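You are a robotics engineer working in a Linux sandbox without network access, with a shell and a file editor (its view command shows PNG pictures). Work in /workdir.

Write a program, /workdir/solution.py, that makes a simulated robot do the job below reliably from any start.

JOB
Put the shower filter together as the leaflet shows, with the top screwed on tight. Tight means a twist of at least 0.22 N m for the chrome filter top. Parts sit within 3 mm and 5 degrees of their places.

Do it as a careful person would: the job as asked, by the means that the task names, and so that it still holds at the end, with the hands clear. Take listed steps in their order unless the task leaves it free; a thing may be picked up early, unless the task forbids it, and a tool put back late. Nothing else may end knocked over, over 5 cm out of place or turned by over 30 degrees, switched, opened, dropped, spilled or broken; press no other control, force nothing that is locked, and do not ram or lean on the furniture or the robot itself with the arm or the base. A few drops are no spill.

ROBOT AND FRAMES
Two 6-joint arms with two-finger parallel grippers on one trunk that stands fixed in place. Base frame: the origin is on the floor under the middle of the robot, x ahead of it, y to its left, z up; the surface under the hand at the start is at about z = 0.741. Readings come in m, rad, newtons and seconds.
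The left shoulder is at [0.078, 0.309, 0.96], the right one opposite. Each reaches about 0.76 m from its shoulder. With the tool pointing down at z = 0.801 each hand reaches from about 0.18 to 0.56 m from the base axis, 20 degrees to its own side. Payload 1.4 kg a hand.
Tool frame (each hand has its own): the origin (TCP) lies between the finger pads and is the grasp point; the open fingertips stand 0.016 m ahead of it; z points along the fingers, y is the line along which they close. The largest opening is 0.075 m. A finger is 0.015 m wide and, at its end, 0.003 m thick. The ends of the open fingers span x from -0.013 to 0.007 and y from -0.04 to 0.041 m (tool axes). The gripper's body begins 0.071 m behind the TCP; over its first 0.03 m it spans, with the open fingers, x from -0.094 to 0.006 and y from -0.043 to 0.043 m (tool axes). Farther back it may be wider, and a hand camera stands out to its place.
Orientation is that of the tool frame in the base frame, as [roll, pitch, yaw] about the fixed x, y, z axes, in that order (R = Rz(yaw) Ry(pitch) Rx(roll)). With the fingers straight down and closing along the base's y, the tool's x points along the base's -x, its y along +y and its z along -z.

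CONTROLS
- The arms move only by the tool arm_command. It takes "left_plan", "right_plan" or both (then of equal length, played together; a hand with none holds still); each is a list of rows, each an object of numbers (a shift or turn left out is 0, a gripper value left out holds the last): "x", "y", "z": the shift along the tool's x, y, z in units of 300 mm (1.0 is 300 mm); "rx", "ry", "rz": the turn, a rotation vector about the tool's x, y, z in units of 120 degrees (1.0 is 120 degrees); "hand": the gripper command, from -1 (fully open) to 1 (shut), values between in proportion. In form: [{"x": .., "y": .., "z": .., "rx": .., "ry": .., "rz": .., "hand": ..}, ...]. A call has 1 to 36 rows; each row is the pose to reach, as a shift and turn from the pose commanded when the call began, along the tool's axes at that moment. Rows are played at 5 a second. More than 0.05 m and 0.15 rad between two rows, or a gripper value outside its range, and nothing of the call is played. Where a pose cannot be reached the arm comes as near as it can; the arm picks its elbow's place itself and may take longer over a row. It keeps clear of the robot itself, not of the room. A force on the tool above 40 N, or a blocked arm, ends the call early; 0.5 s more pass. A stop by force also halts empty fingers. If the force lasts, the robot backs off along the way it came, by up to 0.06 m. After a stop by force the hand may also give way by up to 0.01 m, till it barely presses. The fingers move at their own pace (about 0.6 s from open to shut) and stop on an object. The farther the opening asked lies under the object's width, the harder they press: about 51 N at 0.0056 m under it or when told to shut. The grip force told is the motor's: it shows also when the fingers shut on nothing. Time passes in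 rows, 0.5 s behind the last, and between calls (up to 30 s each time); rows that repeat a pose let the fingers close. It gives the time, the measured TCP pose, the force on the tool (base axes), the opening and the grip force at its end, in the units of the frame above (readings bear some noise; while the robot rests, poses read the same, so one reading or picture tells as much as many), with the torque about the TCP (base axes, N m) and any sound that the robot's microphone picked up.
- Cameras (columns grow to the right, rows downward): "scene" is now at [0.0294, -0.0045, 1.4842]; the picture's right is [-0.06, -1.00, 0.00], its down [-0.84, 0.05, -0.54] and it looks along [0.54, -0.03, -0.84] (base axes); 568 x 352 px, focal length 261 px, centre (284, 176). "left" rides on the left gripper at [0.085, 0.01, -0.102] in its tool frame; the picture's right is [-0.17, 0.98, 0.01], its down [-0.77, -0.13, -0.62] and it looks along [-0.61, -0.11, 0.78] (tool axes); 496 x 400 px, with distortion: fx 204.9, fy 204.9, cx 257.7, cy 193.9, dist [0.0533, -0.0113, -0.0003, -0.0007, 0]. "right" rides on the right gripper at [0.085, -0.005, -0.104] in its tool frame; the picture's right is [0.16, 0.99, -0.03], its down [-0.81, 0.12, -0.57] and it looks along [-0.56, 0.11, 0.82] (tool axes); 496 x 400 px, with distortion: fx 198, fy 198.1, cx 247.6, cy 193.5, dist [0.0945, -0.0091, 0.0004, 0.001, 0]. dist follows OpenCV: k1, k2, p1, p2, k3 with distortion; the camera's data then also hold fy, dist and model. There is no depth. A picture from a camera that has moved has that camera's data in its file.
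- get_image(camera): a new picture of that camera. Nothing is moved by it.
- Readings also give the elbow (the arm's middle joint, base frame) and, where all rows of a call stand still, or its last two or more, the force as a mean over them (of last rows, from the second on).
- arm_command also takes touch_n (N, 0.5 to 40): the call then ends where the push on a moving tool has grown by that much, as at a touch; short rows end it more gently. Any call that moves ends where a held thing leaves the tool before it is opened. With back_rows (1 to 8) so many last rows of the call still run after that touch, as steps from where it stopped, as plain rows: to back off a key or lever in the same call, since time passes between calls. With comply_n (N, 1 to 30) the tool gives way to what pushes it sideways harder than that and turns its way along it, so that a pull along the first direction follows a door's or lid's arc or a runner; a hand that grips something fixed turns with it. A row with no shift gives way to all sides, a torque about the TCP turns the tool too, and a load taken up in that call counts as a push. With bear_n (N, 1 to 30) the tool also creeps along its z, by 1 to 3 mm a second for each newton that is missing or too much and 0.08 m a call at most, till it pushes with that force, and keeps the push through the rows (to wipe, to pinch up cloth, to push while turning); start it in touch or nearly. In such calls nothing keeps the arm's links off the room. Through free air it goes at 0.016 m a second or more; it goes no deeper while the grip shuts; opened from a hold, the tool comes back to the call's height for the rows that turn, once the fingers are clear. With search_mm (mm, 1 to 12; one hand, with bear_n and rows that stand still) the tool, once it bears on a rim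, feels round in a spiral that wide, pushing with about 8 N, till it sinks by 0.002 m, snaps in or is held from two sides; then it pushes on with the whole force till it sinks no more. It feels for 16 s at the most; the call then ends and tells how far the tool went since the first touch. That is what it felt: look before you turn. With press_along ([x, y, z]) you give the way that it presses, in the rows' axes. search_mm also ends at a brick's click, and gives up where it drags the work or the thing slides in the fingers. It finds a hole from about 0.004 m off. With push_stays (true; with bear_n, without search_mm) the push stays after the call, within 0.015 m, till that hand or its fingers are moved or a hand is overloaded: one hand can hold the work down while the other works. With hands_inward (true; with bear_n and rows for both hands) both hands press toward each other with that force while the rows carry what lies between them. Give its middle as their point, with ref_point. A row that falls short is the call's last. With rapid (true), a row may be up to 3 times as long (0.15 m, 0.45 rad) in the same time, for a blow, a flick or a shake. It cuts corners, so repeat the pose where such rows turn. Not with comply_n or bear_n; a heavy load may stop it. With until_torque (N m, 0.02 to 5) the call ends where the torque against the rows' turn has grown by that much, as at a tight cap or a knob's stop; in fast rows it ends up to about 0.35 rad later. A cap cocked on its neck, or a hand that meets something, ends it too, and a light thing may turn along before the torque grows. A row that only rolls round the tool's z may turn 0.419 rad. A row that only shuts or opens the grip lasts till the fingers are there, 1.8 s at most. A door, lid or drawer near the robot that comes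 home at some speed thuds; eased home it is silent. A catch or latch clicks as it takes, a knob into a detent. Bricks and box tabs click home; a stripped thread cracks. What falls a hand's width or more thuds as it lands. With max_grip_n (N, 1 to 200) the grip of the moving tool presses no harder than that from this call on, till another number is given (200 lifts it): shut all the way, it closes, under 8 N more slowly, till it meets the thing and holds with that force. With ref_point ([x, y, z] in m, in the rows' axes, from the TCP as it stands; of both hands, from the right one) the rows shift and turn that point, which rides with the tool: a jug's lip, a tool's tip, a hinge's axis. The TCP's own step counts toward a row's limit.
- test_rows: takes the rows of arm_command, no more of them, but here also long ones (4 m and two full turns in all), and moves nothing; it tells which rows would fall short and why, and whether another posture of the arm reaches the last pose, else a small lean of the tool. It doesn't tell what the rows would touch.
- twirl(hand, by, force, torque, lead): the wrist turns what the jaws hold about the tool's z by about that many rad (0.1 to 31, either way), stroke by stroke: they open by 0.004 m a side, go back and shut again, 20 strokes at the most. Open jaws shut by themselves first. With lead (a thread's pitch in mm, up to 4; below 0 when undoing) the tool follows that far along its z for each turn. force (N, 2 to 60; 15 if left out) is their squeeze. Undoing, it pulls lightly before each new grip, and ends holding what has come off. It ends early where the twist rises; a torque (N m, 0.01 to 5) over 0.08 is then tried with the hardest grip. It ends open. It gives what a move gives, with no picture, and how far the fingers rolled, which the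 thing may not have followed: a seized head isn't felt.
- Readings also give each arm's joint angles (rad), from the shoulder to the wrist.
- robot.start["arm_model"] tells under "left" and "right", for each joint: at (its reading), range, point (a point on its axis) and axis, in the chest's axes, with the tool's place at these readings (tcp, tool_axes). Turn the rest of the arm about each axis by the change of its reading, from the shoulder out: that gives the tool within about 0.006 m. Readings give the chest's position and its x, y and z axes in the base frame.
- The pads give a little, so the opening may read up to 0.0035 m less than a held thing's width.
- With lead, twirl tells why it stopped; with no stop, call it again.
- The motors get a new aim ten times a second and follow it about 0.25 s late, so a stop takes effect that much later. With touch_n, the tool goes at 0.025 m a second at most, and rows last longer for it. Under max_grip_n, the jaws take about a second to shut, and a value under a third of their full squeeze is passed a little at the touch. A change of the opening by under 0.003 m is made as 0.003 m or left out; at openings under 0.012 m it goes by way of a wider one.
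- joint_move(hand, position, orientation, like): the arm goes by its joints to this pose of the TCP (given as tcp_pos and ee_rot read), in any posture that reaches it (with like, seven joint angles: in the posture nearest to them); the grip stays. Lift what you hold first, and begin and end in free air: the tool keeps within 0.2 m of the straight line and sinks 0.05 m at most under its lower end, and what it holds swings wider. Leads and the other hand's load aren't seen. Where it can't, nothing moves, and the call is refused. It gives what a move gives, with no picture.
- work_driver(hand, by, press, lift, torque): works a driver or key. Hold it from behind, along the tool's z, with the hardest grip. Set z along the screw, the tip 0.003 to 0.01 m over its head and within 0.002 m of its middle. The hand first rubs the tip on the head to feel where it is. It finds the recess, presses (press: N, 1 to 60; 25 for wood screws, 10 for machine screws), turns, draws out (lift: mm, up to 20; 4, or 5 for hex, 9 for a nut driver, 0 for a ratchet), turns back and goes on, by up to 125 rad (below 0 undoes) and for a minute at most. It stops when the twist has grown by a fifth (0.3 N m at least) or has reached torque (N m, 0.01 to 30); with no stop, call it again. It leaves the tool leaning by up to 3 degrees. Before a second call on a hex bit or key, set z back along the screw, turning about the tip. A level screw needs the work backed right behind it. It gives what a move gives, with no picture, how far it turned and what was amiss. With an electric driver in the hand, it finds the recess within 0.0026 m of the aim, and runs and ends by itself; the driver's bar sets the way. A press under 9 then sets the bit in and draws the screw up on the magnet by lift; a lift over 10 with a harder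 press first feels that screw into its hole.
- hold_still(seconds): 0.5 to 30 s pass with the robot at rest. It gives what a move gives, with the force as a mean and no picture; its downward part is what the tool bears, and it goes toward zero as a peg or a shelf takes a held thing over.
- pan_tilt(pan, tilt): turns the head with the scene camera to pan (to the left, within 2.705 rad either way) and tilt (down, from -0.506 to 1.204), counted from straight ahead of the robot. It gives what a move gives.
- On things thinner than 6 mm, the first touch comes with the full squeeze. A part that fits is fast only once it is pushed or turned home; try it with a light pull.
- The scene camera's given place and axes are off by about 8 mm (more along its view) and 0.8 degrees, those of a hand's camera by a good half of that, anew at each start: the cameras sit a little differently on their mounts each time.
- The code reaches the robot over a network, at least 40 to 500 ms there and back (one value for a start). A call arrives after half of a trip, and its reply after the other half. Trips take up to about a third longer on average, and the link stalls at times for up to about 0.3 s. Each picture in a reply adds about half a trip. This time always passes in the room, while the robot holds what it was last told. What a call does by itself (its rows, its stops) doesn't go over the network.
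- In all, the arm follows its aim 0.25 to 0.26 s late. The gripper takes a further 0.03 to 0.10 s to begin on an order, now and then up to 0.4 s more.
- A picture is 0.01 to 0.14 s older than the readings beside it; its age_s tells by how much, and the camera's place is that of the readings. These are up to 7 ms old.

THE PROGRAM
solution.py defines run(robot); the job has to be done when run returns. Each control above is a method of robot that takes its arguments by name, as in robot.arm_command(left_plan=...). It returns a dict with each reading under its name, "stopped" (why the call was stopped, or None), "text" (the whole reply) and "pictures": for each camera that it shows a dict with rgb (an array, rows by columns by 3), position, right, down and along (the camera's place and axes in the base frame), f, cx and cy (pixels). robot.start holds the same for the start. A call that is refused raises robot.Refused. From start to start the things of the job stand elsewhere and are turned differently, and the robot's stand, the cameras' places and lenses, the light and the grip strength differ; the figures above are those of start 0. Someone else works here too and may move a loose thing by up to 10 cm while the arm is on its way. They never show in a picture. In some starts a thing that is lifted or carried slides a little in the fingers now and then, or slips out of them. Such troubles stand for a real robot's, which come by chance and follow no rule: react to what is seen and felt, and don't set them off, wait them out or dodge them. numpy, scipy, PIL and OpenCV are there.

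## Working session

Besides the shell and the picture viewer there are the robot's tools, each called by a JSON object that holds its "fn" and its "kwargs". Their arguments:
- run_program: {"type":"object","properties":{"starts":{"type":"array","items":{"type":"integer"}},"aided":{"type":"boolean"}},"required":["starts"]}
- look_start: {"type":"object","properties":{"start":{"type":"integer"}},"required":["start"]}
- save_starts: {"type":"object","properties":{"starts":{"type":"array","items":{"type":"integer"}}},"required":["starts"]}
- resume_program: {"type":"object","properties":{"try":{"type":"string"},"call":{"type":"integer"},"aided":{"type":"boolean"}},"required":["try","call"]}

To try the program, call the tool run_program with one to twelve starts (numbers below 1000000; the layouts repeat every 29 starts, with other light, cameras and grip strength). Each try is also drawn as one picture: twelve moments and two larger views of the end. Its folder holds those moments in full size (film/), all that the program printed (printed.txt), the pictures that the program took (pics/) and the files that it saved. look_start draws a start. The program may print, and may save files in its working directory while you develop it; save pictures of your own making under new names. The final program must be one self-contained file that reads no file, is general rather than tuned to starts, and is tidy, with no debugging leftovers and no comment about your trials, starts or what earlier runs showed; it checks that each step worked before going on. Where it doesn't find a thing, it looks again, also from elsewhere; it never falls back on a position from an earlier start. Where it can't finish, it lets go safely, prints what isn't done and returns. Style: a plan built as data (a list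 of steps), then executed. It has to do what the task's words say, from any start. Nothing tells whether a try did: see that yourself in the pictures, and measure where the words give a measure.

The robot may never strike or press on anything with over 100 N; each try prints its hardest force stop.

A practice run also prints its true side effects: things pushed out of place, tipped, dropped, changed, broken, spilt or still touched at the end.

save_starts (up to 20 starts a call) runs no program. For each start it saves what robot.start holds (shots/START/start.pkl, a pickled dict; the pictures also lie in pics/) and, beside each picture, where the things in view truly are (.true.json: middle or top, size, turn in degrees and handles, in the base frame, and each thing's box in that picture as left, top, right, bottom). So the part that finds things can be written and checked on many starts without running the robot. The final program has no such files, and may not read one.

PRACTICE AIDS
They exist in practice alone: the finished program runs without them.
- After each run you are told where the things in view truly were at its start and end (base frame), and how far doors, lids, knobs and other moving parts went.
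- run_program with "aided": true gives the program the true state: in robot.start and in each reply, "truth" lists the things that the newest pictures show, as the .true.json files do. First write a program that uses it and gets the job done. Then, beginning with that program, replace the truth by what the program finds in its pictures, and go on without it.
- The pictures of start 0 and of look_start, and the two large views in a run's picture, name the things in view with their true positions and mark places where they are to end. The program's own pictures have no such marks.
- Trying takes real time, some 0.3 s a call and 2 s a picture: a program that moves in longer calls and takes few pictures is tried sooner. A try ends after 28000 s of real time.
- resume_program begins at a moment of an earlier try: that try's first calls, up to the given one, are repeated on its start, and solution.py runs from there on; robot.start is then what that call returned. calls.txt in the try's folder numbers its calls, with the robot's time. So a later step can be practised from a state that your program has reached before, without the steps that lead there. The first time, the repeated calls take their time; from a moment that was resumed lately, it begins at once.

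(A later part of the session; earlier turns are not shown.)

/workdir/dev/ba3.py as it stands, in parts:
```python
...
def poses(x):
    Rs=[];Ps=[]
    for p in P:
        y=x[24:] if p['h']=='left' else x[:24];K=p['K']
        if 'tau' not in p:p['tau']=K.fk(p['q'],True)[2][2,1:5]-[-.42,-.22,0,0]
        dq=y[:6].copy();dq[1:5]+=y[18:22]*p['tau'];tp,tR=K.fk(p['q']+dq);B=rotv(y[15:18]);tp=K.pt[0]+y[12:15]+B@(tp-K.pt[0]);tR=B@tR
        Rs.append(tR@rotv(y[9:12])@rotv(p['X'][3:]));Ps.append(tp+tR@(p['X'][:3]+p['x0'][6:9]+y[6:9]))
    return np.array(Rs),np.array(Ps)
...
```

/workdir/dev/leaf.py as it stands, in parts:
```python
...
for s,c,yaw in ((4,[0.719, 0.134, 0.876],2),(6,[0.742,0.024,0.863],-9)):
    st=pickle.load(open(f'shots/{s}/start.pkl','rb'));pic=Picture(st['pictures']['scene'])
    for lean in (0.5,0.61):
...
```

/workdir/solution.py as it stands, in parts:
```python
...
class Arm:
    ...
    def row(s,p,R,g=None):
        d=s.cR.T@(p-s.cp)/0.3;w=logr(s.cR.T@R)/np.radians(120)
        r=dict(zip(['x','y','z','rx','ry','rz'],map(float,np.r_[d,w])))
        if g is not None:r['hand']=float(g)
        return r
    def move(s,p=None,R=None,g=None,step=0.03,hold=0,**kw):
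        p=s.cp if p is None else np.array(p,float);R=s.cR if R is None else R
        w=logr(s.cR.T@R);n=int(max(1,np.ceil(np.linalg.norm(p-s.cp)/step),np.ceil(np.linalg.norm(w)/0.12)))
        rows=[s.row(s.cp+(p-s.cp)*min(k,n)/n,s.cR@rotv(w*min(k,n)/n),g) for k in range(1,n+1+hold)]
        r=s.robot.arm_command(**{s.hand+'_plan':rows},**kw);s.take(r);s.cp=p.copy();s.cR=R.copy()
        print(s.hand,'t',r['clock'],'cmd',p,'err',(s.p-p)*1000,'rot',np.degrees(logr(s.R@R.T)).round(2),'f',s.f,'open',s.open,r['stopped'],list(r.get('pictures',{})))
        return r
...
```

View /workdir/view/a.png

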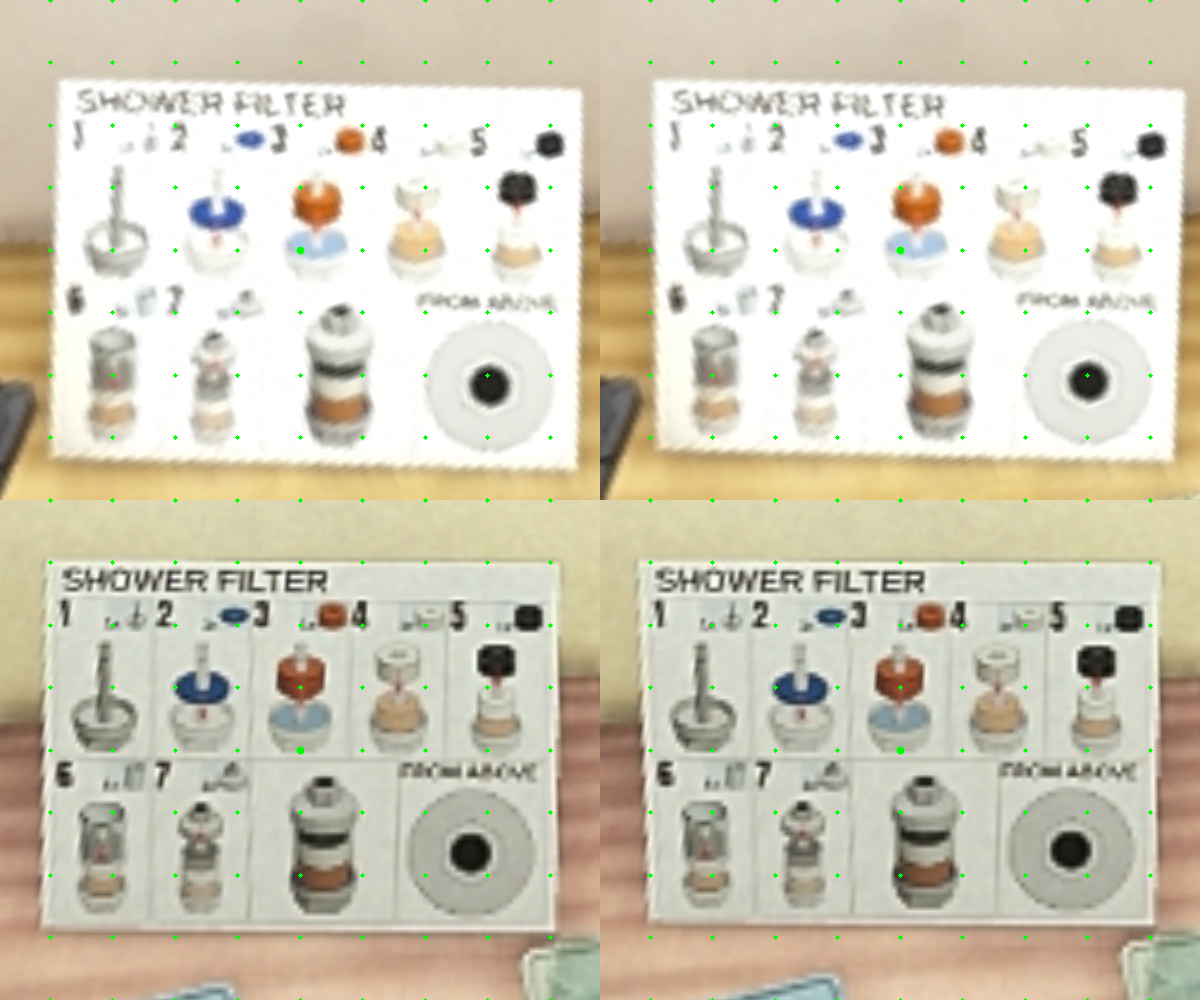

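```bash
mkdir -p /workdir/src && cd /workdir && rm -f dev/cal_*.pkl && cat > src/a_head.py <<'E'
"""Put the shower filter together as the leaflet shows and screw its top on tight.

The head camera reads the order of the cartridges from the leaflet. The hand cameras find the parts
by their outlines, and each sighting also refines a model of how the arms differ from their readings.
The foot is stood where both hands reach it and the parts are threaded on under the camera's eye.
The top is run down on the table, then tightened while the other hand holds the foot.
"""
import itertools
from dataclasses import dataclass

import cv2
import numpy as np
from scipy.linalg import block_diag
from scipy.spatial.transform import Rotation

MM = 0.001
UP = np.array([0.0, 0.0, 1.0])
UPRIGHT = np.eye(3)
NOMINAL_TABLE = 0.741


class Setback(Exception):
    """A step did not work out; it may be tried again."""


# ---------------------------------------------------------------- geometry

def unit(v):
    return v / np.maximum(np.linalg.norm(v, axis=-1, keepdims=True), 1e-12)


def length(v):
    return np.linalg.norm(v, axis=-1)


def turn(vector):
    return cv2.Rodrigues(np.array(vector, float))[0]


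def turn_vector(matrix):
    return Rotation.from_matrix(matrix).as_rotvec()


def frame(axes):
    """The rotation nearest to three rounded axes."""
    u, _, v = np.linalg.svd(np.array(axes, float).T)
    return u @ v


def levelling(axis):
    """The rotation vector that stands this axis upright."""
    return unit(np.cross(axis, UP)) * np.arccos(np.clip(axis[2], -1, 1))


def tool_axes(heading, lean=0.0, roll=0.0):
    """Fingers down, leaning toward the heading and closing across it, then rolled."""
    return turn(heading * UP) @ turn([0, -lean, 0]) @ np.diag([-1.0, 1.0, -1.0]) @ turn(roll * UP)


def circle(count):
    angle = np.arange(count) * 2 * np.pi / count
    return np.c_[np.cos(angle), np.sin(angle), np.zeros(count)]


def patch(radius, step, first=UPRIGHT[0], second=UPRIGHT[1]):
    """A square grid of shifts in the plane of two directions."""
    ticks = step * np.arange(-np.ceil(radius / step), np.ceil(radius / step) + 1)
    a, b = np.meshgrid(ticks, ticks)
    return a.reshape(-1, 1) * first + b.reshape(-1, 1) * second


E
cat > src/b_parts.py <<'E'
# ---------------------------------------------------------------- the parts

@dataclass
class Shape:
    """A round body, in mm at nominal size, with its base at height 0."""
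    rings: list   # edges: (radius, height)
    walls: list   # cylinders seen in silhouette: (radius, bottom, top)
    solids: list  # tubes that hide what is behind them: (bore, radius, bottom, top)

    @property
    def radius(self):
        return max(r for r, _ in self.rings)

    @property
    def height(self):
        return max(z for _, z in self.rings)

    def carrying(self, other, level):
        return Shape(self.rings + [(r, z + level) for r, z in other.rings],
                     self.walls + [(r, a + level, b + level) for r, a, b in other.walls],
                     self.solids + [(i, r, a + level, b + level) for i, r, a, b in other.solids])

    def outline(self, base, axes, scale, eye, gap=2.5):
        """Points and tangents of the edges that show from the eye."""
        eye = (eye - base) @ axes / (scale * MM)
        points, tangents = [], []
        for radius, z in self.rings:
            around = circle(max(12, int(2 * np.pi * radius / gap)))
            points.append(radius * around + z * UP)
            tangents.append(np.cross(UP, around))
        for (radius, bottom, top), side in itertools.product(self.walls, (1, -1)):
            angle = np.arctan2(eye[1], eye[0]) + side * np.arccos(min(1, radius / length(eye[:2])))
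            z = np.arange(bottom + gap / 2, top, gap)[:, None]
            points.append(radius * turn(angle * UP)[:, 0] + z * UP)
            tangents.append(np.ones_like(z) * side * UP)
        points, tangents = np.vstack(points), np.vstack(tangents)
        ray, shown = eye - points, np.ones(len(points), bool)
        closest = -(points * ray)[:, :2].sum(1) / length(ray[:, :2]) ** 2
        for bore, radius, bottom, top in self.solids:
            enter, leave = np.sort((np.array([[bottom + 0.3], [top - 0.3]]) - points[:, 2]) / ray[:, 2], 0).clip(0)
            off_axis = [length((points + t[:, None] * ray)[:, :2]) for t in (closest.clip(enter, leave), enter, leave)]
            shown &= (leave <= enter) | (off_axis[0] > radius - 0.3) | (np.maximum(*off_axis[1:]) < bore)
        return base + points[shown] @ axes.T * scale * MM, tangents[shown] @ axes.T


@dataclass
class Part:
    shape: Shape
    width: float       # between the fingers, mm
    fingertips: float  # their height over the part's base, mm
    squeeze: float     # N


CARTRIDGE = Part(Shape([(22.2, 21.3), (6.3, 21.3), (22.2, 0)], [(22.2, 0, 21.3)], [(0, 22.2, 0, 21.3)]), 44.4, 7.5, 14)
PARTS = {
    "foot": Part(Shape([(30, 28), (30, 17), (4.7, 104), (5.5, 92)], [(30, 17, 28), (5.5, 26, 103)],
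                       [(27.5, 30, 17, 28), (0, 30, 17, 20), (0, 5.5, 20, 103)]), 11, 60, 40),
    "washer": Part(Shape([(26, 4.9), (6.6, 4.9), (26, 0)], [], [(0, 26, 0, 4.9)]), 52.2, -4.5, 4),
    "mineral": CARTRIDGE,
    "cotton": CARTRIDGE,
    "carbon": CARTRIDGE,
    "shell": Part(Shape([(26.2, 66), (25, 0)], [(26.2, 0, 66)], []), 52.5, 38, 14),
    "top": Part(Shape([(9.25, 39), (14, 39), (29.2, 17), (29.5, 0)], [(29.5, 0, 17)],
                      [(0, 29.2, 0, 17), (0, 20, 17, 22), (0, 13.8, 17, 39)]), 59, 7.5, 25),
}
CARTRIDGES = ("mineral", "cotton", "carbon")
CUP_FLOOR, CUP_RIM, ROD_TIP = 20.0, 28.0, 104.0  # mm over the foot's base
TOP_LOOSE, TOP_HOME = 92.0, 85.5                 # the top's base at the thread's start and end


E
cat > src/c_picture.py <<'E'
# ---------------------------------------------------------------- pictures

def sample(image, pixels):
    flat = pixels.reshape(-1, pixels.shape[-2], 2).astype(np.float32)
    values = cv2.remap(image, flat, None, cv2.INTER_LINEAR, borderMode=cv2.BORDER_CONSTANT)
    return values.reshape(pixels.shape[:-1] + image.shape[2:])


@dataclass
class Match:
    """A shape's pose as fitted to a picture."""
    base: np.ndarray
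    axes: np.ndarray
    spread: np.ndarray  # covariance of the shift of its base and of its turn
    support: float      # share of the outline in view that lies on edges
    shown: float        # share of the outline that is in view


class Picture:
    def __init__(self, data):
        self.image = cv2.GaussianBlur(np.asarray(data["rgb"], np.float32), (0, 0), 0.6)
        self.focal = np.array([data["f"], data.get("fy", data["f"])])
        self.centre = np.array([data["cx"], data["cy"]]) - 0.5
        self.lens = np.array(data.get("dist", np.zeros(5)), float)
        self.eye = np.array(data["position"], float)
        self.axes = frame([data["right"], data["down"], data["along"]])
        self.clear = np.pad(np.ones(np.array(self.image.shape[:2]) - 6, np.float32), 3)
        gx, gy = (cv2.Sobel(self.image, cv2.CV_32F, *order) / 8 for order in ((1, 0), (0, 1)))
        xx, yy, xy = (gx * gx).mean(2), (gy * gy).mean(2), (gx * gy).mean(2)
        level = xx + yy + 25 + 0.5 * cv2.GaussianBlur(xx + yy, (0, 0), 2)
        self.edges = np.dstack([xx - yy, 2 * xy]) / level[..., None]

    def project(self, points):
        local = (points - self.eye) @ self.axes
        x, y = (np.clip(local[..., k] / np.maximum(local[..., 2], MM), -1.6, 1.6) for k in (0, 1))
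        k1, k2, p1, p2, k3 = self.lens
        r = x * x + y * y
        gain = 1 + r * (k1 + r * (k2 + r * k3)) + 2 * (p1 * y + p2 * x)
        return np.stack([x * gain + p2 * r, y * gain + p1 * r], -1) * self.focal + self.centre

    def normals(self, points, tangents):
        pixels = self.project(points)
        return pixels, unit(self.project(points + 0.1 * MM * tangents) - pixels)[:, ::-1] * [1, -1]

    def hide(self, points):
        """Leave out of all searches what the hull of these points covers."""
        hull = cv2.convexHull(self.project(points).round().astype(np.int32))
        cv2.fillConvexPoly(self.clear, hull, 0)
        cv2.polylines(self.clear, [hull], True, 0, 4)

    def colour(self, points):
        return np.median(sample(self.image, self.project(points)), axis=-2)

    def scores(self, shape, base, axes, scale, shifts):
        """How well the outline lies along edges at each of the shifts."""
        points, tangents = shape.outline(base, axes, scale, self.eye, gap=4)
        _, n = self.normals(points, tangents)
        pixels = self.project(points + shifts[:, None])
        edges, clear = sample(self.edges, pixels), sample(self.clear, pixels)
        along = edges[..., 0] * (n[:, 0] ** 2 - n[:, 1] ** 2) + edges[..., 1] * 2 * n[:, 0] * n[:, 1]
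        return (along * clear).sum(1) / np.maximum(clear.sum(1), 0.7 * len(points))

    def nearest_edges(self, pixels, normals, reach, shade=None):
        """Offset along each normal to the nearest edge, and its weight; shade picks one kind of edge."""
        ticks = np.arange(-np.ceil(2 * reach) - 1, np.ceil(2 * reach) + 1.01, 0.5)
        line = pixels[:, None] + ticks[:, None] * normals[:, None]
        sideways = (normals[:, ::-1] * [1, -1])[:, None]
        profile = sum(sample(self.image, line + k * sideways) for k in (-1, 0, 1)) / 3
        step = profile[:, 2:] - profile[:, :-2]
        size = np.sqrt((step * step).mean(-1)) if shade is None else np.maximum(step @ shade, 0)
        before, here, after = size[:, :-2], size[:, 1:-1], size[:, 2:]
        ticks = ticks[2:-2]
        offset = ticks + 0.25 * (after - before) / np.maximum(2 * here - before - after, 1e-6)
        merit = ((here >= before) & (here > after)) * np.sqrt(here) * np.exp(-0.5 * (ticks / reach) ** 2)
        best = np.arange(len(pixels)), merit.argmax(1)
        found = merit[best] > 0
        return np.where(found, offset[best], 0), found * here[best] ** 2 / (here[best] ** 2 + 25)

    def fit_points(self, points, tangents, pivot, doubt, reaches, shade=None):
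        """The shift and turn about the pivot that lay these points onto edges."""
        move = np.zeros(6)
        for reach in reaches:
            rotation = turn(move[3:])
            arms = (points - pivot) @ rotation.T
            moved = pivot + move[:3] + arms
            pixels, normals = self.normals(moved, tangents @ rotation.T)
            shown = sample(self.clear, pixels) > 0.9
            offset, weight = self.nearest_edges(pixels, normals, reach, shade)
            weight *= shown
            slope = np.stack([((self.project(moved + 1e-4 * e) - pixels) * normals).sum(1) / 1e-4 for e in UPRIGHT], 1)
            slope = np.c_[slope, np.cross(arms, slope)]
            miss = offset
            for tolerance in (1, 0.6, 0.4, 0.3):
                weighted = slope.T * weight / (1 + (miss / (tolerance * reach)) ** 2)
                spread = np.linalg.inv(weighted @ slope + np.diag(doubt ** -2))
                change = spread @ (weighted @ offset - move / doubt ** 2)
                miss = offset - slope @ change
            move += change
        return move, spread, weight[abs(miss) < 0.9].sum() / max(shown.sum(), 1), shown.mean()

    def fit(self, shape, base, axes, scale, shift, tilt):
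        """Fit a shape that is expected within about this shift (m, by axis) and tilt (rad) of a pose."""
        doubt = np.r_[np.ones(3) * shift, np.ones(3) * tilt]
        for reaches in ((2.5, 1.5), (1.2, 1)):
            points, tangents = shape.outline(base, axes, scale, self.eye)
            move, spread, support, shown = self.fit_points(points, tangents, base, doubt, reaches)
            base, axes = base + move[:3], turn(move[3:]) @ axes
        return Match(base, axes, spread, support, shown)


E
cat > src/d_leaflet.py <<'E'
# ---------------------------------------------------------------- the leaflet

# Places on the card, in mm right and up from the washer drawn in panel 2, and inks as shares of the paper's white.
CARD_PAPER = [(178, 88), (38, -144), (138, -144), (-44, 26), (34, 20), (122, 10), (202, 14)]
CARD_MARKS = [((-9, -3), "washer"), ((9, -3), "washer"), ((26, 59), "washer"), ((214, -130), "carbon")]
CARD_PANELS = [[(79, 5), (104, 59)], [(156, 16), (182, 59)], [(235, 19), (260, 59)]]
CARD_INKS = {"washer": (0.2, 0.32, 0.65), "mineral": (0.8, 0.4, 0.2), "cotton": (0.92, 0.92, 0.9),
             "carbon": (0.15, 0.15, 0.15), "paper": (1, 1, 1)}
CARD_LEAN, CARD_WASHER_HEIGHT = 0.52, 0.167


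def cartridge_order(picture):
    """The cartridges of panels 3 to 5, or None where the card can't be read in this picture."""
    red, green, blue = np.moveaxis(picture.image, -1, 0)
    _, _, stats, blobs = cv2.connectedComponentsWithStats(np.uint8((blue > 1.5 * red + 20) & (blue > green + 15)))
    places = np.array(CARD_PAPER + [place for place, _ in CARD_MARKS] + sum(CARD_PANELS, [])) * MM
    places = np.c_[np.zeros(len(places)), -places[:, 0], places[:, 1]]
    stances = np.array([places @ (turn(yaw * UP) @ turn([0, CARD_LEAN, 0])).T * size + nudge
                        for yaw in np.arange(-0.6, 0.6, 0.025) for size in np.arange(0.88, 1.13, 0.015)
                        for nudge in patch(3 * MM, 3 * MM, UPRIGHT[1], UP)])
    misfit = dict.fromkeys(itertools.permutations(CARTRIDGES), np.inf)
    for blob in blobs[1:][stats[1:, cv2.CC_STAT_AREA] >= 12]:
        ray = picture.axes @ np.r_[(blob - picture.centre) / picture.focal, 1]
        washer = picture.eye + ray * (NOMINAL_TABLE + CARD_WASHER_HEIGHT - picture.eye[2]) / min(ray[2], -0.05)
        colours = sample(picture.image, picture.project(washer + stances))
        colours /= np.median(colours[:, :len(CARD_PAPER)], axis=1, keepdims=True) + 1
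        for order in misfit:
            inks = ["paper"] * len(CARD_PAPER) + [ink for _, ink in CARD_MARKS] + list(np.repeat(order, 2))
            wrong = length(colours - [CARD_INKS[ink] for ink in inks]).clip(0, 0.7) ** 2
            misfit[order] = min(misfit[order], wrong.sum(1).min())
    best, second = sorted(misfit, key=misfit.get)[:2]
    return best if misfit[best] < 0.7 and misfit[second] > misfit[best] + 0.6 else None


E
cat > src/e_arm.py <<'E'
# ---------------------------------------------------------------- the arms

JOINTS = [0, 1, 3, 4, 5, 6]                             # the third of the seven readings is no joint
JOINT_MARGIN = np.array([0.05, 0.05, 0.25, 0.05, 0.05, 0.05])
JOINT_STIFFNESS = np.array([80.0, 80, 80, 10, 10, 10])  # N m / rad
WIDE = 0.075

# How an arm differs from its readings: joint offsets, shift of its base, sag of four joints, seat of its camera.
OFFSETS, SHIFT, SAG, MOUNT = slice(0, 6), slice(6, 9), slice(9, 13), slice(13, 19)
FLAW_GUESS = np.r_[np.zeros(9), -0.035, 0.06, -0.07, -0.07, np.zeros(6)]
FLAW_DOUBT = np.r_[0.02, 0.03, 0.03, 0.05, 0.05, 0.06, [0.012] * 3, 0.02, [0.05] * 3, [0.0007] * 3, [0.004] * 3]
USUAL_LEVERS = np.array([-0.42, -0.22, 0, 0])

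# One finger's outline as its camera sees it (tool axes, y from the pad), and the samples on each stretch of it.
FINGER = MM * np.array([[9.1, 20.2, -49.3], [8.1, 6.5, -14.1], [7.2, 2.3, 12.9], [7.2, 0, 14.2],
                        [-4.8, 0, 15.1], [-21.6, 0, -6.2], [-42.1, 0, -38.8]])
FINGER_SAMPLES = (12, 8, 2, 5, 8, 8)
FINGER_ROOT = MM * np.array([[9, 27, -64], [9, 30, -90], [-60, 0, -70]])
JAW_MIDDLE = MM * np.array([0, 0.6, 0])
PALM = MM * np.array(list(itertools.product((-94, -60, -25, 9), (-60, -30, 0, 30, 60), (-65, -110))), float)
CAMERA_BOX = MM * np.array(list(itertools.product((-24, 0, 24), (-24, 0, 24), (3, -22))), float)


def both_fingers(points, opening):
    return [(points + [0, opening / 2, 0]) * [1, side, 1] + JAW_MIDDLE for side in (1, -1)]


def finger_outlines(opening):
    points, tangents = [], []
    for side, corners in zip((1, -1), both_fingers(FINGER, opening)):
        for a, b, count in zip(corners, corners[1:], FINGER_SAMPLES):
            points.append(a + (np.arange(count)[:, None] + 0.5) / count * (b - a))
            tangents.append(np.tile(side * unit(b - a), (count, 1)))
    return np.vstack(points), np.vstack(tangents)


class Arm:
    """One arm. Poses given to it and by it are true ones; joint angles are as the motors read them."""

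    def __init__(self, robot, hand):
        self.robot, self.hand = robot, hand
        self.side = 1 if hand == "left" else -1
        model, chest = robot.start["arm_model"][hand], np.array(robot.start["chest position"])
        self.zero = np.array(model["at"])[JOINTS]
        self.limits = np.array(model["range"])[JOINTS].T + [JOINT_MARGIN, -JOINT_MARGIN]
        self.pivots = np.array(model["point"])[JOINTS] + chest
        self.hinges = unit(np.array(model["axis"])[JOINTS])
        self.zero_pose = np.array(model["tcp"]) + chest, frame(model["tool_axes"])
        self.flaws = FLAW_GUESS.copy()
        self.told_mount = self.mount = None
        self.trim = np.zeros(3)  # what is added to a command against the joints' friction
        self.load = None
        self.take(robot.start)
        self.command = self.chain(self.joints)[:2]

    def take(self, reply):
        pose = reply[self.hand + "_tcp_pos"], Rotation.from_euler("xyz", reply[self.hand + "_ee_rot"]).as_matrix()
        self.joints = self.solve(*pose, np.array(reply[self.hand + "_joint angles"])[JOINTS], free=True)[0]
        self.opening = reply[self.hand + "_opening"]
        self.torque = np.array(reply[self.hand + "_torque"])

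    # kinematics

    def chain(self, joints):
        """The tool's place and axes, then each joint's axis and a point on it."""
        rotation, shift, hinges, pivots = np.eye(3), np.zeros(3), [], []
        for hinge, pivot, angle in zip(self.hinges, self.pivots, joints - self.zero):
            hinges.append(rotation @ hinge)
            pivots.append(rotation @ pivot + shift)
            rotation = rotation @ turn(hinge * angle)
            shift = pivots[-1] - rotation @ pivot
        return rotation @ self.zero_pose[0] + shift, rotation @ self.zero_pose[1], np.array(hinges), np.array(pivots)

    def levers(self, joints):
        """How far the tool rises for each radian of each joint."""
        place, _, hinges, pivots = self.chain(joints)
        return np.cross(hinges, place - pivots)[:, 2]

    def solve(self, place, axes, joints, free=False):
        """The joint angles nearest to a pose, and whether they reach it."""
        for _ in range(40):
            at, facing, hinges, pivots = self.chain(joints)
            error = np.r_[place - at, 0.2 * turn_vector(axes @ facing.T)]
            if length(error) < 1e-5:
                break
            slope = np.c_[np.cross(hinges, at - pivots), 0.2 * hinges]
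            step = np.linalg.solve(slope @ slope.T + 1e-4 * np.eye(6), slope @ error)
            joints = joints + step * min(1, 0.4 / abs(step).max())
            joints = joints if free else joints.clip(*self.limits)
        return joints, length(error) < 0.3 * MM

    def sag_levers(self, joints):
        return self.levers(joints)[1:5] - USUAL_LEVERS

    def misreading(self, joints):
        return self.flaws[OFFSETS] + np.r_[0, self.flaws[SAG] * self.sag_levers(joints), 0]

    def true_chain(self, joints):
        place, axes, hinges, pivots = self.chain(joints + self.misreading(joints))
        return place + self.flaws[SHIFT], axes, hinges, pivots + self.flaws[SHIFT]

    def pose(self):
        return self.true_chain(self.joints)[:2]

    def heading(self, place):
        """The direction in which this arm stretches out to a place."""
        x, y, _ = place - self.pivots[0]
        return np.arctan2(y, x)

    def posture(self, place, axes):
        """The readings nearest to a true pose, and whether they reach it."""
        joints = self.solve(place, axes, np.array([self.heading(place), 0.6, 1.5, 0.5, 1.57, 0]))[0]
        for _ in range(3):
            read, true = self.chain(joints), self.true_chain(joints)
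            joints, reached = self.solve(read[0] + place - true[0], axes @ true[1].T @ read[1], joints)
        return joints, reached

    def camera(self, place, axes):
        shift, twist = self.flaws[MOUNT].reshape(2, 3)
        return place + axes @ (turn(twist) @ self.mount[0] + shift), axes @ turn(twist) @ self.mount[1]

    def hull(self, opening):
        """Points on the fingers, the palm and the camera, in tool axes."""
        return np.vstack([finger_outlines(opening)[0], *both_fingers(FINGER_ROOT, opening), PALM,
                          self.mount[0] + CAMERA_BOX @ self.mount[1].T])

    # seeing

    def photograph(self):
        """A picture from the hand, placed where the camera truly is, and the joint readings that go with it."""
        picture = Picture(self.robot.get_image(camera=self.hand)["pictures"][self.hand])
        if self.mount is None:
            self.find_mount(picture)
        axes = picture.axes @ self.told_mount[1].T
        joints = self.solve(picture.eye - axes @ self.told_mount[0], axes, self.joints, free=True)[0]
        self.joints = joints
        place, axes = self.pose()
        picture.eye, picture.axes = self.camera(place, axes)
        for piece in (FINGER[1:], np.vstack([FINGER[[0, 1, -1]], FINGER_ROOT])):
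            for finger in both_fingers(piece, self.opening):
                picture.hide(place + finger @ axes.T)
        picture.hide(place + PALM @ axes.T)
        return picture

    def find_mount(self, picture):
        """Measure how the camera sits on the hand from the outline of the open fingers."""
        place, axes = self.chain(self.joints)[:2]
        self.told_mount = (picture.eye - place) @ axes, axes.T @ picture.axes
        points, tangents = finger_outlines(self.opening)
        move = picture.fit_points(place + points @ axes.T, tangents @ axes.T, picture.eye,
                                  np.repeat([0.008, 0.016], 3), (12, 8, 4, 2, 1.5, 1.5), -np.ones(3) / 3)[0]
        back = turn(-move[3:])
        self.mount = (picture.eye - back @ move[:3] - place) @ axes, axes.T @ back @ picture.axes

    # moving

    def send(self, poses, opening=None, **options):
        """Play poses, given as the motors read them."""
        for first in range(0, len(poses), 36):
            rows, (origin, facing) = [], self.command
            for place, axes in poses[first:first + 36]:
                values = np.r_[(place - origin) @ facing / 0.3, turn_vector(facing.T @ axes) / np.radians(120)]
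                rows.append(dict(zip(("x", "y", "z", "rx", "ry", "rz"), values.tolist())))
                if opening is not None:
                    rows[-1]["hand"] = float(np.clip(1 - 2 * opening / WIDE, -1, 1))
            reply = self.robot.arm_command(**{self.hand + "_plan": rows}, **options)
            self.take(reply)
            self.command = place, axes
            if reply["stopped"] or "out of reach" in reply["text"]:
                self.command = self.chain(self.joints)[:2]
                raise Setback(reply["stopped"] or f"the {self.hand} hand fell short of a pose")

    def follow(self, postures, pace=0.025, rest=1):
        """Go through postures, at most pace metres a row."""
        poses, (origin, facing) = [], self.command
        for joints in postures:
            place, axes = self.chain(joints)[:2]
            twist = turn_vector(facing.T @ axes)
            rows = int(max(length(place - origin) / pace, length(twist) / 0.14)) + 1
            poses += [(origin + (place - origin) * k / rows, facing @ turn(twist * k / rows)) for k in range(1, rows + 1)]
            origin, facing = place, axes
        self.send(poses + poses[-1:] * rest)

    def move(self, place, axes, pace=0.01):
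        self.follow([self.posture(place + self.trim, axes)[0]], pace)

    def reach(self, place, axes, within=1.5 * MM, tries=1, pace=0.008):
        """Move to a pose, taking up what the soft joints fall short by; gives what is still missing."""
        for _ in range(tries):
            self.move(place, axes, pace)
            missing = place - self.pose()[0]
            self.trim = (self.trim + 0.85 * missing).clip(-0.016, 0.016)
            if (abs(missing) < within).all():
                break
        return missing

    def swoop(self, place, axes):
        """Come down to a pose from above and aside, so that friction holds each joint back the same way each time."""
        aside = turn(self.heading(place) * UP)[:, 1]
        path = [(30, 12), (30, 12), (22, 7), (15, 2.5), (7.5, 0), (0, 0)]
        path = [place + self.trim + (up * UP + out * aside) * MM for up, out in path]
        self.follow([self.posture(point, axes)[0] for point in path], pace=0.02)

    def rise(self, height, pace=0.012):
        """Go straight up until the tool is at least this high."""
        place, axes = self.true_chain(self.solve(*self.command, self.joints, free=True)[0])[:2]
        self.follow([self.posture(np.r_[place[:2], max(height + 0.012, place[2])], axes)[0]], pace)

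    def bearing(self, place, axes, force):
        """The posture to command for the tool to press straight down at a pose with this force."""
        joints = self.posture(place, axes)[0]
        return joints - force * self.levers(joints) / JOINT_STIFFNESS

    def lag(self):
        """How far each joint is behind its command."""
        return self.solve(*self.command, self.joints, free=True)[0] - self.joints

    def open(self, opening=WIDE):
        self.load = None
        self.send([self.command] * 3, opening)

    def shut(self, squeeze):
        self.send([self.command] * 5, 0, max_grip_n=squeeze)
        for _ in range(4):
            before = self.opening
            self.send([self.command] * 2)
            if abs(self.opening - before) < 0.4 * MM:
                break

    def rest_pose(self):
        return np.array([0.27, self.side * 0.42, 0.97]), tool_axes(self.side * 0.5, 0.15)

    def reset(self):
        """Go to the rest pose by the joints, which also makes the commanded pose known."""
        place, axes = self.rest_pose()
        try:
            self.take(self.robot.joint_move(hand=self.hand, position=place.tolist(),
                                            orientation=Rotation.from_matrix(axes).as_euler("xyz").tolist()))
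            self.command = place, axes
        except self.robot.Refused:
            self.move(place, axes, pace=0.025)


E
cat > dev/log.py <<'E'

LOG=[]
np.set_printoptions(precision=4, suppress=True, linewidth=170)
class Spy:
    def __init__(s,robot): s.r=robot;s.last=robot.start;s.T={};s.note(robot.start);s.n=0
    def note(s,r):
        for t in r.get('truth',[]):
            for k in ('foot','washer','mineral','cotton','carbon','shell','top','leaflet'):
                if k in t['name']: s.T[k]=t
    def __getattr__(s,n):
        a=getattr(s.r,n)
        if n in('start','Refused'): return a
        def f(**k):
            s.n+=1;r=a(**k);s.note(r)
            if n=='get_image': LOG.append(dict(n=s.n,cam=k['camera'],data=r['pictures'][k['camera']],T=dict(s.T),seen=[t['name'] for t in r.get('truth',[])],read={k:v for k,v in s.last.items() if k not in('pictures','text','truth','arm_model')}))
            elif 'clock' in r:
                s.last=r
                for l in r['text'].split('\n'):
                    if not l.startswith(('left_','right_','clock','chest','head','left joints','right joints')): print('  > call',s.n,l[:200])
            return r
        return f
def dump(robot):
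    import pickle
    for l in LOG: l['data']=dict(l['data']);l['data']['rgb']=cv2.imencode('.png',np.asarray(l['data']['rgb']))[1]
    pickle.dump((LOG,{k:v for k,v in robot.start.items() if k!='pictures'}),open('log.pkl','wb'))
E
cat > dev/s1.py <<'E'
def run(robot):
    robot=Spy(robot);A=[Arm(robot,h) for h in('left','right')]
    for a in A: a.reset();a.open()
    robot.pan_tilt(pan=0,tilt=0.85);print(cartridge_order(Picture(robot.get_image(camera='scene')['pictures']['scene'])))
    for a in A:
        for x,y,z,hd,ln in ((0.42,0.15,0.97,-0.3,0.35),(0.46,0.22,0.91,0.1,0.4),(0.45,0.05,0.92,-0.7,0.3)):
            a.move(np.array([x,y*a.side,z]),tool_axes(hd*a.side,ln),0.03);a.photograph();LOG[-1].update(mount=a.mount,told=a.told_mount)
        print(a.hand,(a.mount[0]-a.told_mount[0])*1000)
        a.move(*a.rest_pose(),0.03)
    dump(robot)
E
cat src/[a-e]_*.py > dev/core.py; cat dev/core.py dev/log.py dev/s1.py > solution.py
cat > dev/tleaf.py <<'E'
import sys,pickle,glob,time
src=open('dev/core.py').read().replace("    return best if misfit","    print(np.round([misfit[best],misfit[second]],2),[b[:3] for b in best],end='')\n    return best if misfit");exec(src)
for s in range(29):
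    t=time.time();print(s,cartridge_order(Picture(pickle.load(open(f'shots/{s}/start.pkl','rb'))['pictures']['scene'])) is not None,round(time.time()-t,1),end=' | ' if s%2==0 else '\n')
E
OMP_NUM_THREADS=1 python3 dev/tleaf.py
```

```text
[1.15 1.73] ['min', 'cot', 'car']0 False 0.3 | [0.25 1.25] ['cot', 'car', 'min']1 True 0.3
[1.43 1.69] ['min', 'cot', 'car']2 False 0.3 | [0.06 1.37] ['car', 'min', 'cot']3 True 0.3
[0.11 1.18] ['min', 'cot', 'car']4 True 0.2 | [3.34 3.65] ['car', 'cot', 'min']5 False 0.2
[3.13 3.13] ['car', 'min', 'cot']6 False 0.2 | [0.07 1.4 ] ['car', 'min', 'cot']7 True 0.2
[0.11 1.18] ['car', 'min', 'cot']8 True 0.2 | [0.24 1.51] ['cot', 'car', 'min']9 True 0.3
[3.28 3.34] ['car', 'cot', 'min']10 False 0.2 | [0.09 1.08] ['min', 'cot', 'car']11 True 0.3
[2.65 2.94] ['cot', 'min', 'car']12 False 0.2 | [0.25 1.41] ['car', 'min', 'cot']13 True 0.2
[3.88 4.02] ['car', 'cot', 'min']14 False 0.2 | [0.18 1.23] ['cot', 'car', 'min']15 True 0.3
[0.2  1.36] ['cot', 'car', 'min']16 True 0.3 | [0.22 1.56] ['car', 'min', 'cot']17 True 0.3
[3.73 3.76] ['car', 'cot', 'min']18 False 0.2 | [0.18 1.17] ['min', 'cot', 'car']19 True 0.3
[0.09 1.51] ['car', 'min', 'cot']20 True 0.2 | [0.14 1.34] ['car', 'min', 'cot']21 True 0.3
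[3.06 3.09] ['car', 'min', 'cot']22 False 0.2 | [0.08 1.37] ['car', 'min', 'cot']23 True 0.2
[0.07 1.23] ['cot', 'car', 'min']24 True 0.3 | [3.23 3.41] ['car', 'cot', 'min']25 False 0.2
[0.13 1.32] ['car', 'min', 'cot']26 True 0.2 | [0.23 1.32] ['cot', 'car', 'min']27 True 0.3
[0.1  1.03] ['min', 'cot', 'car']28 True 0.2 | 
```

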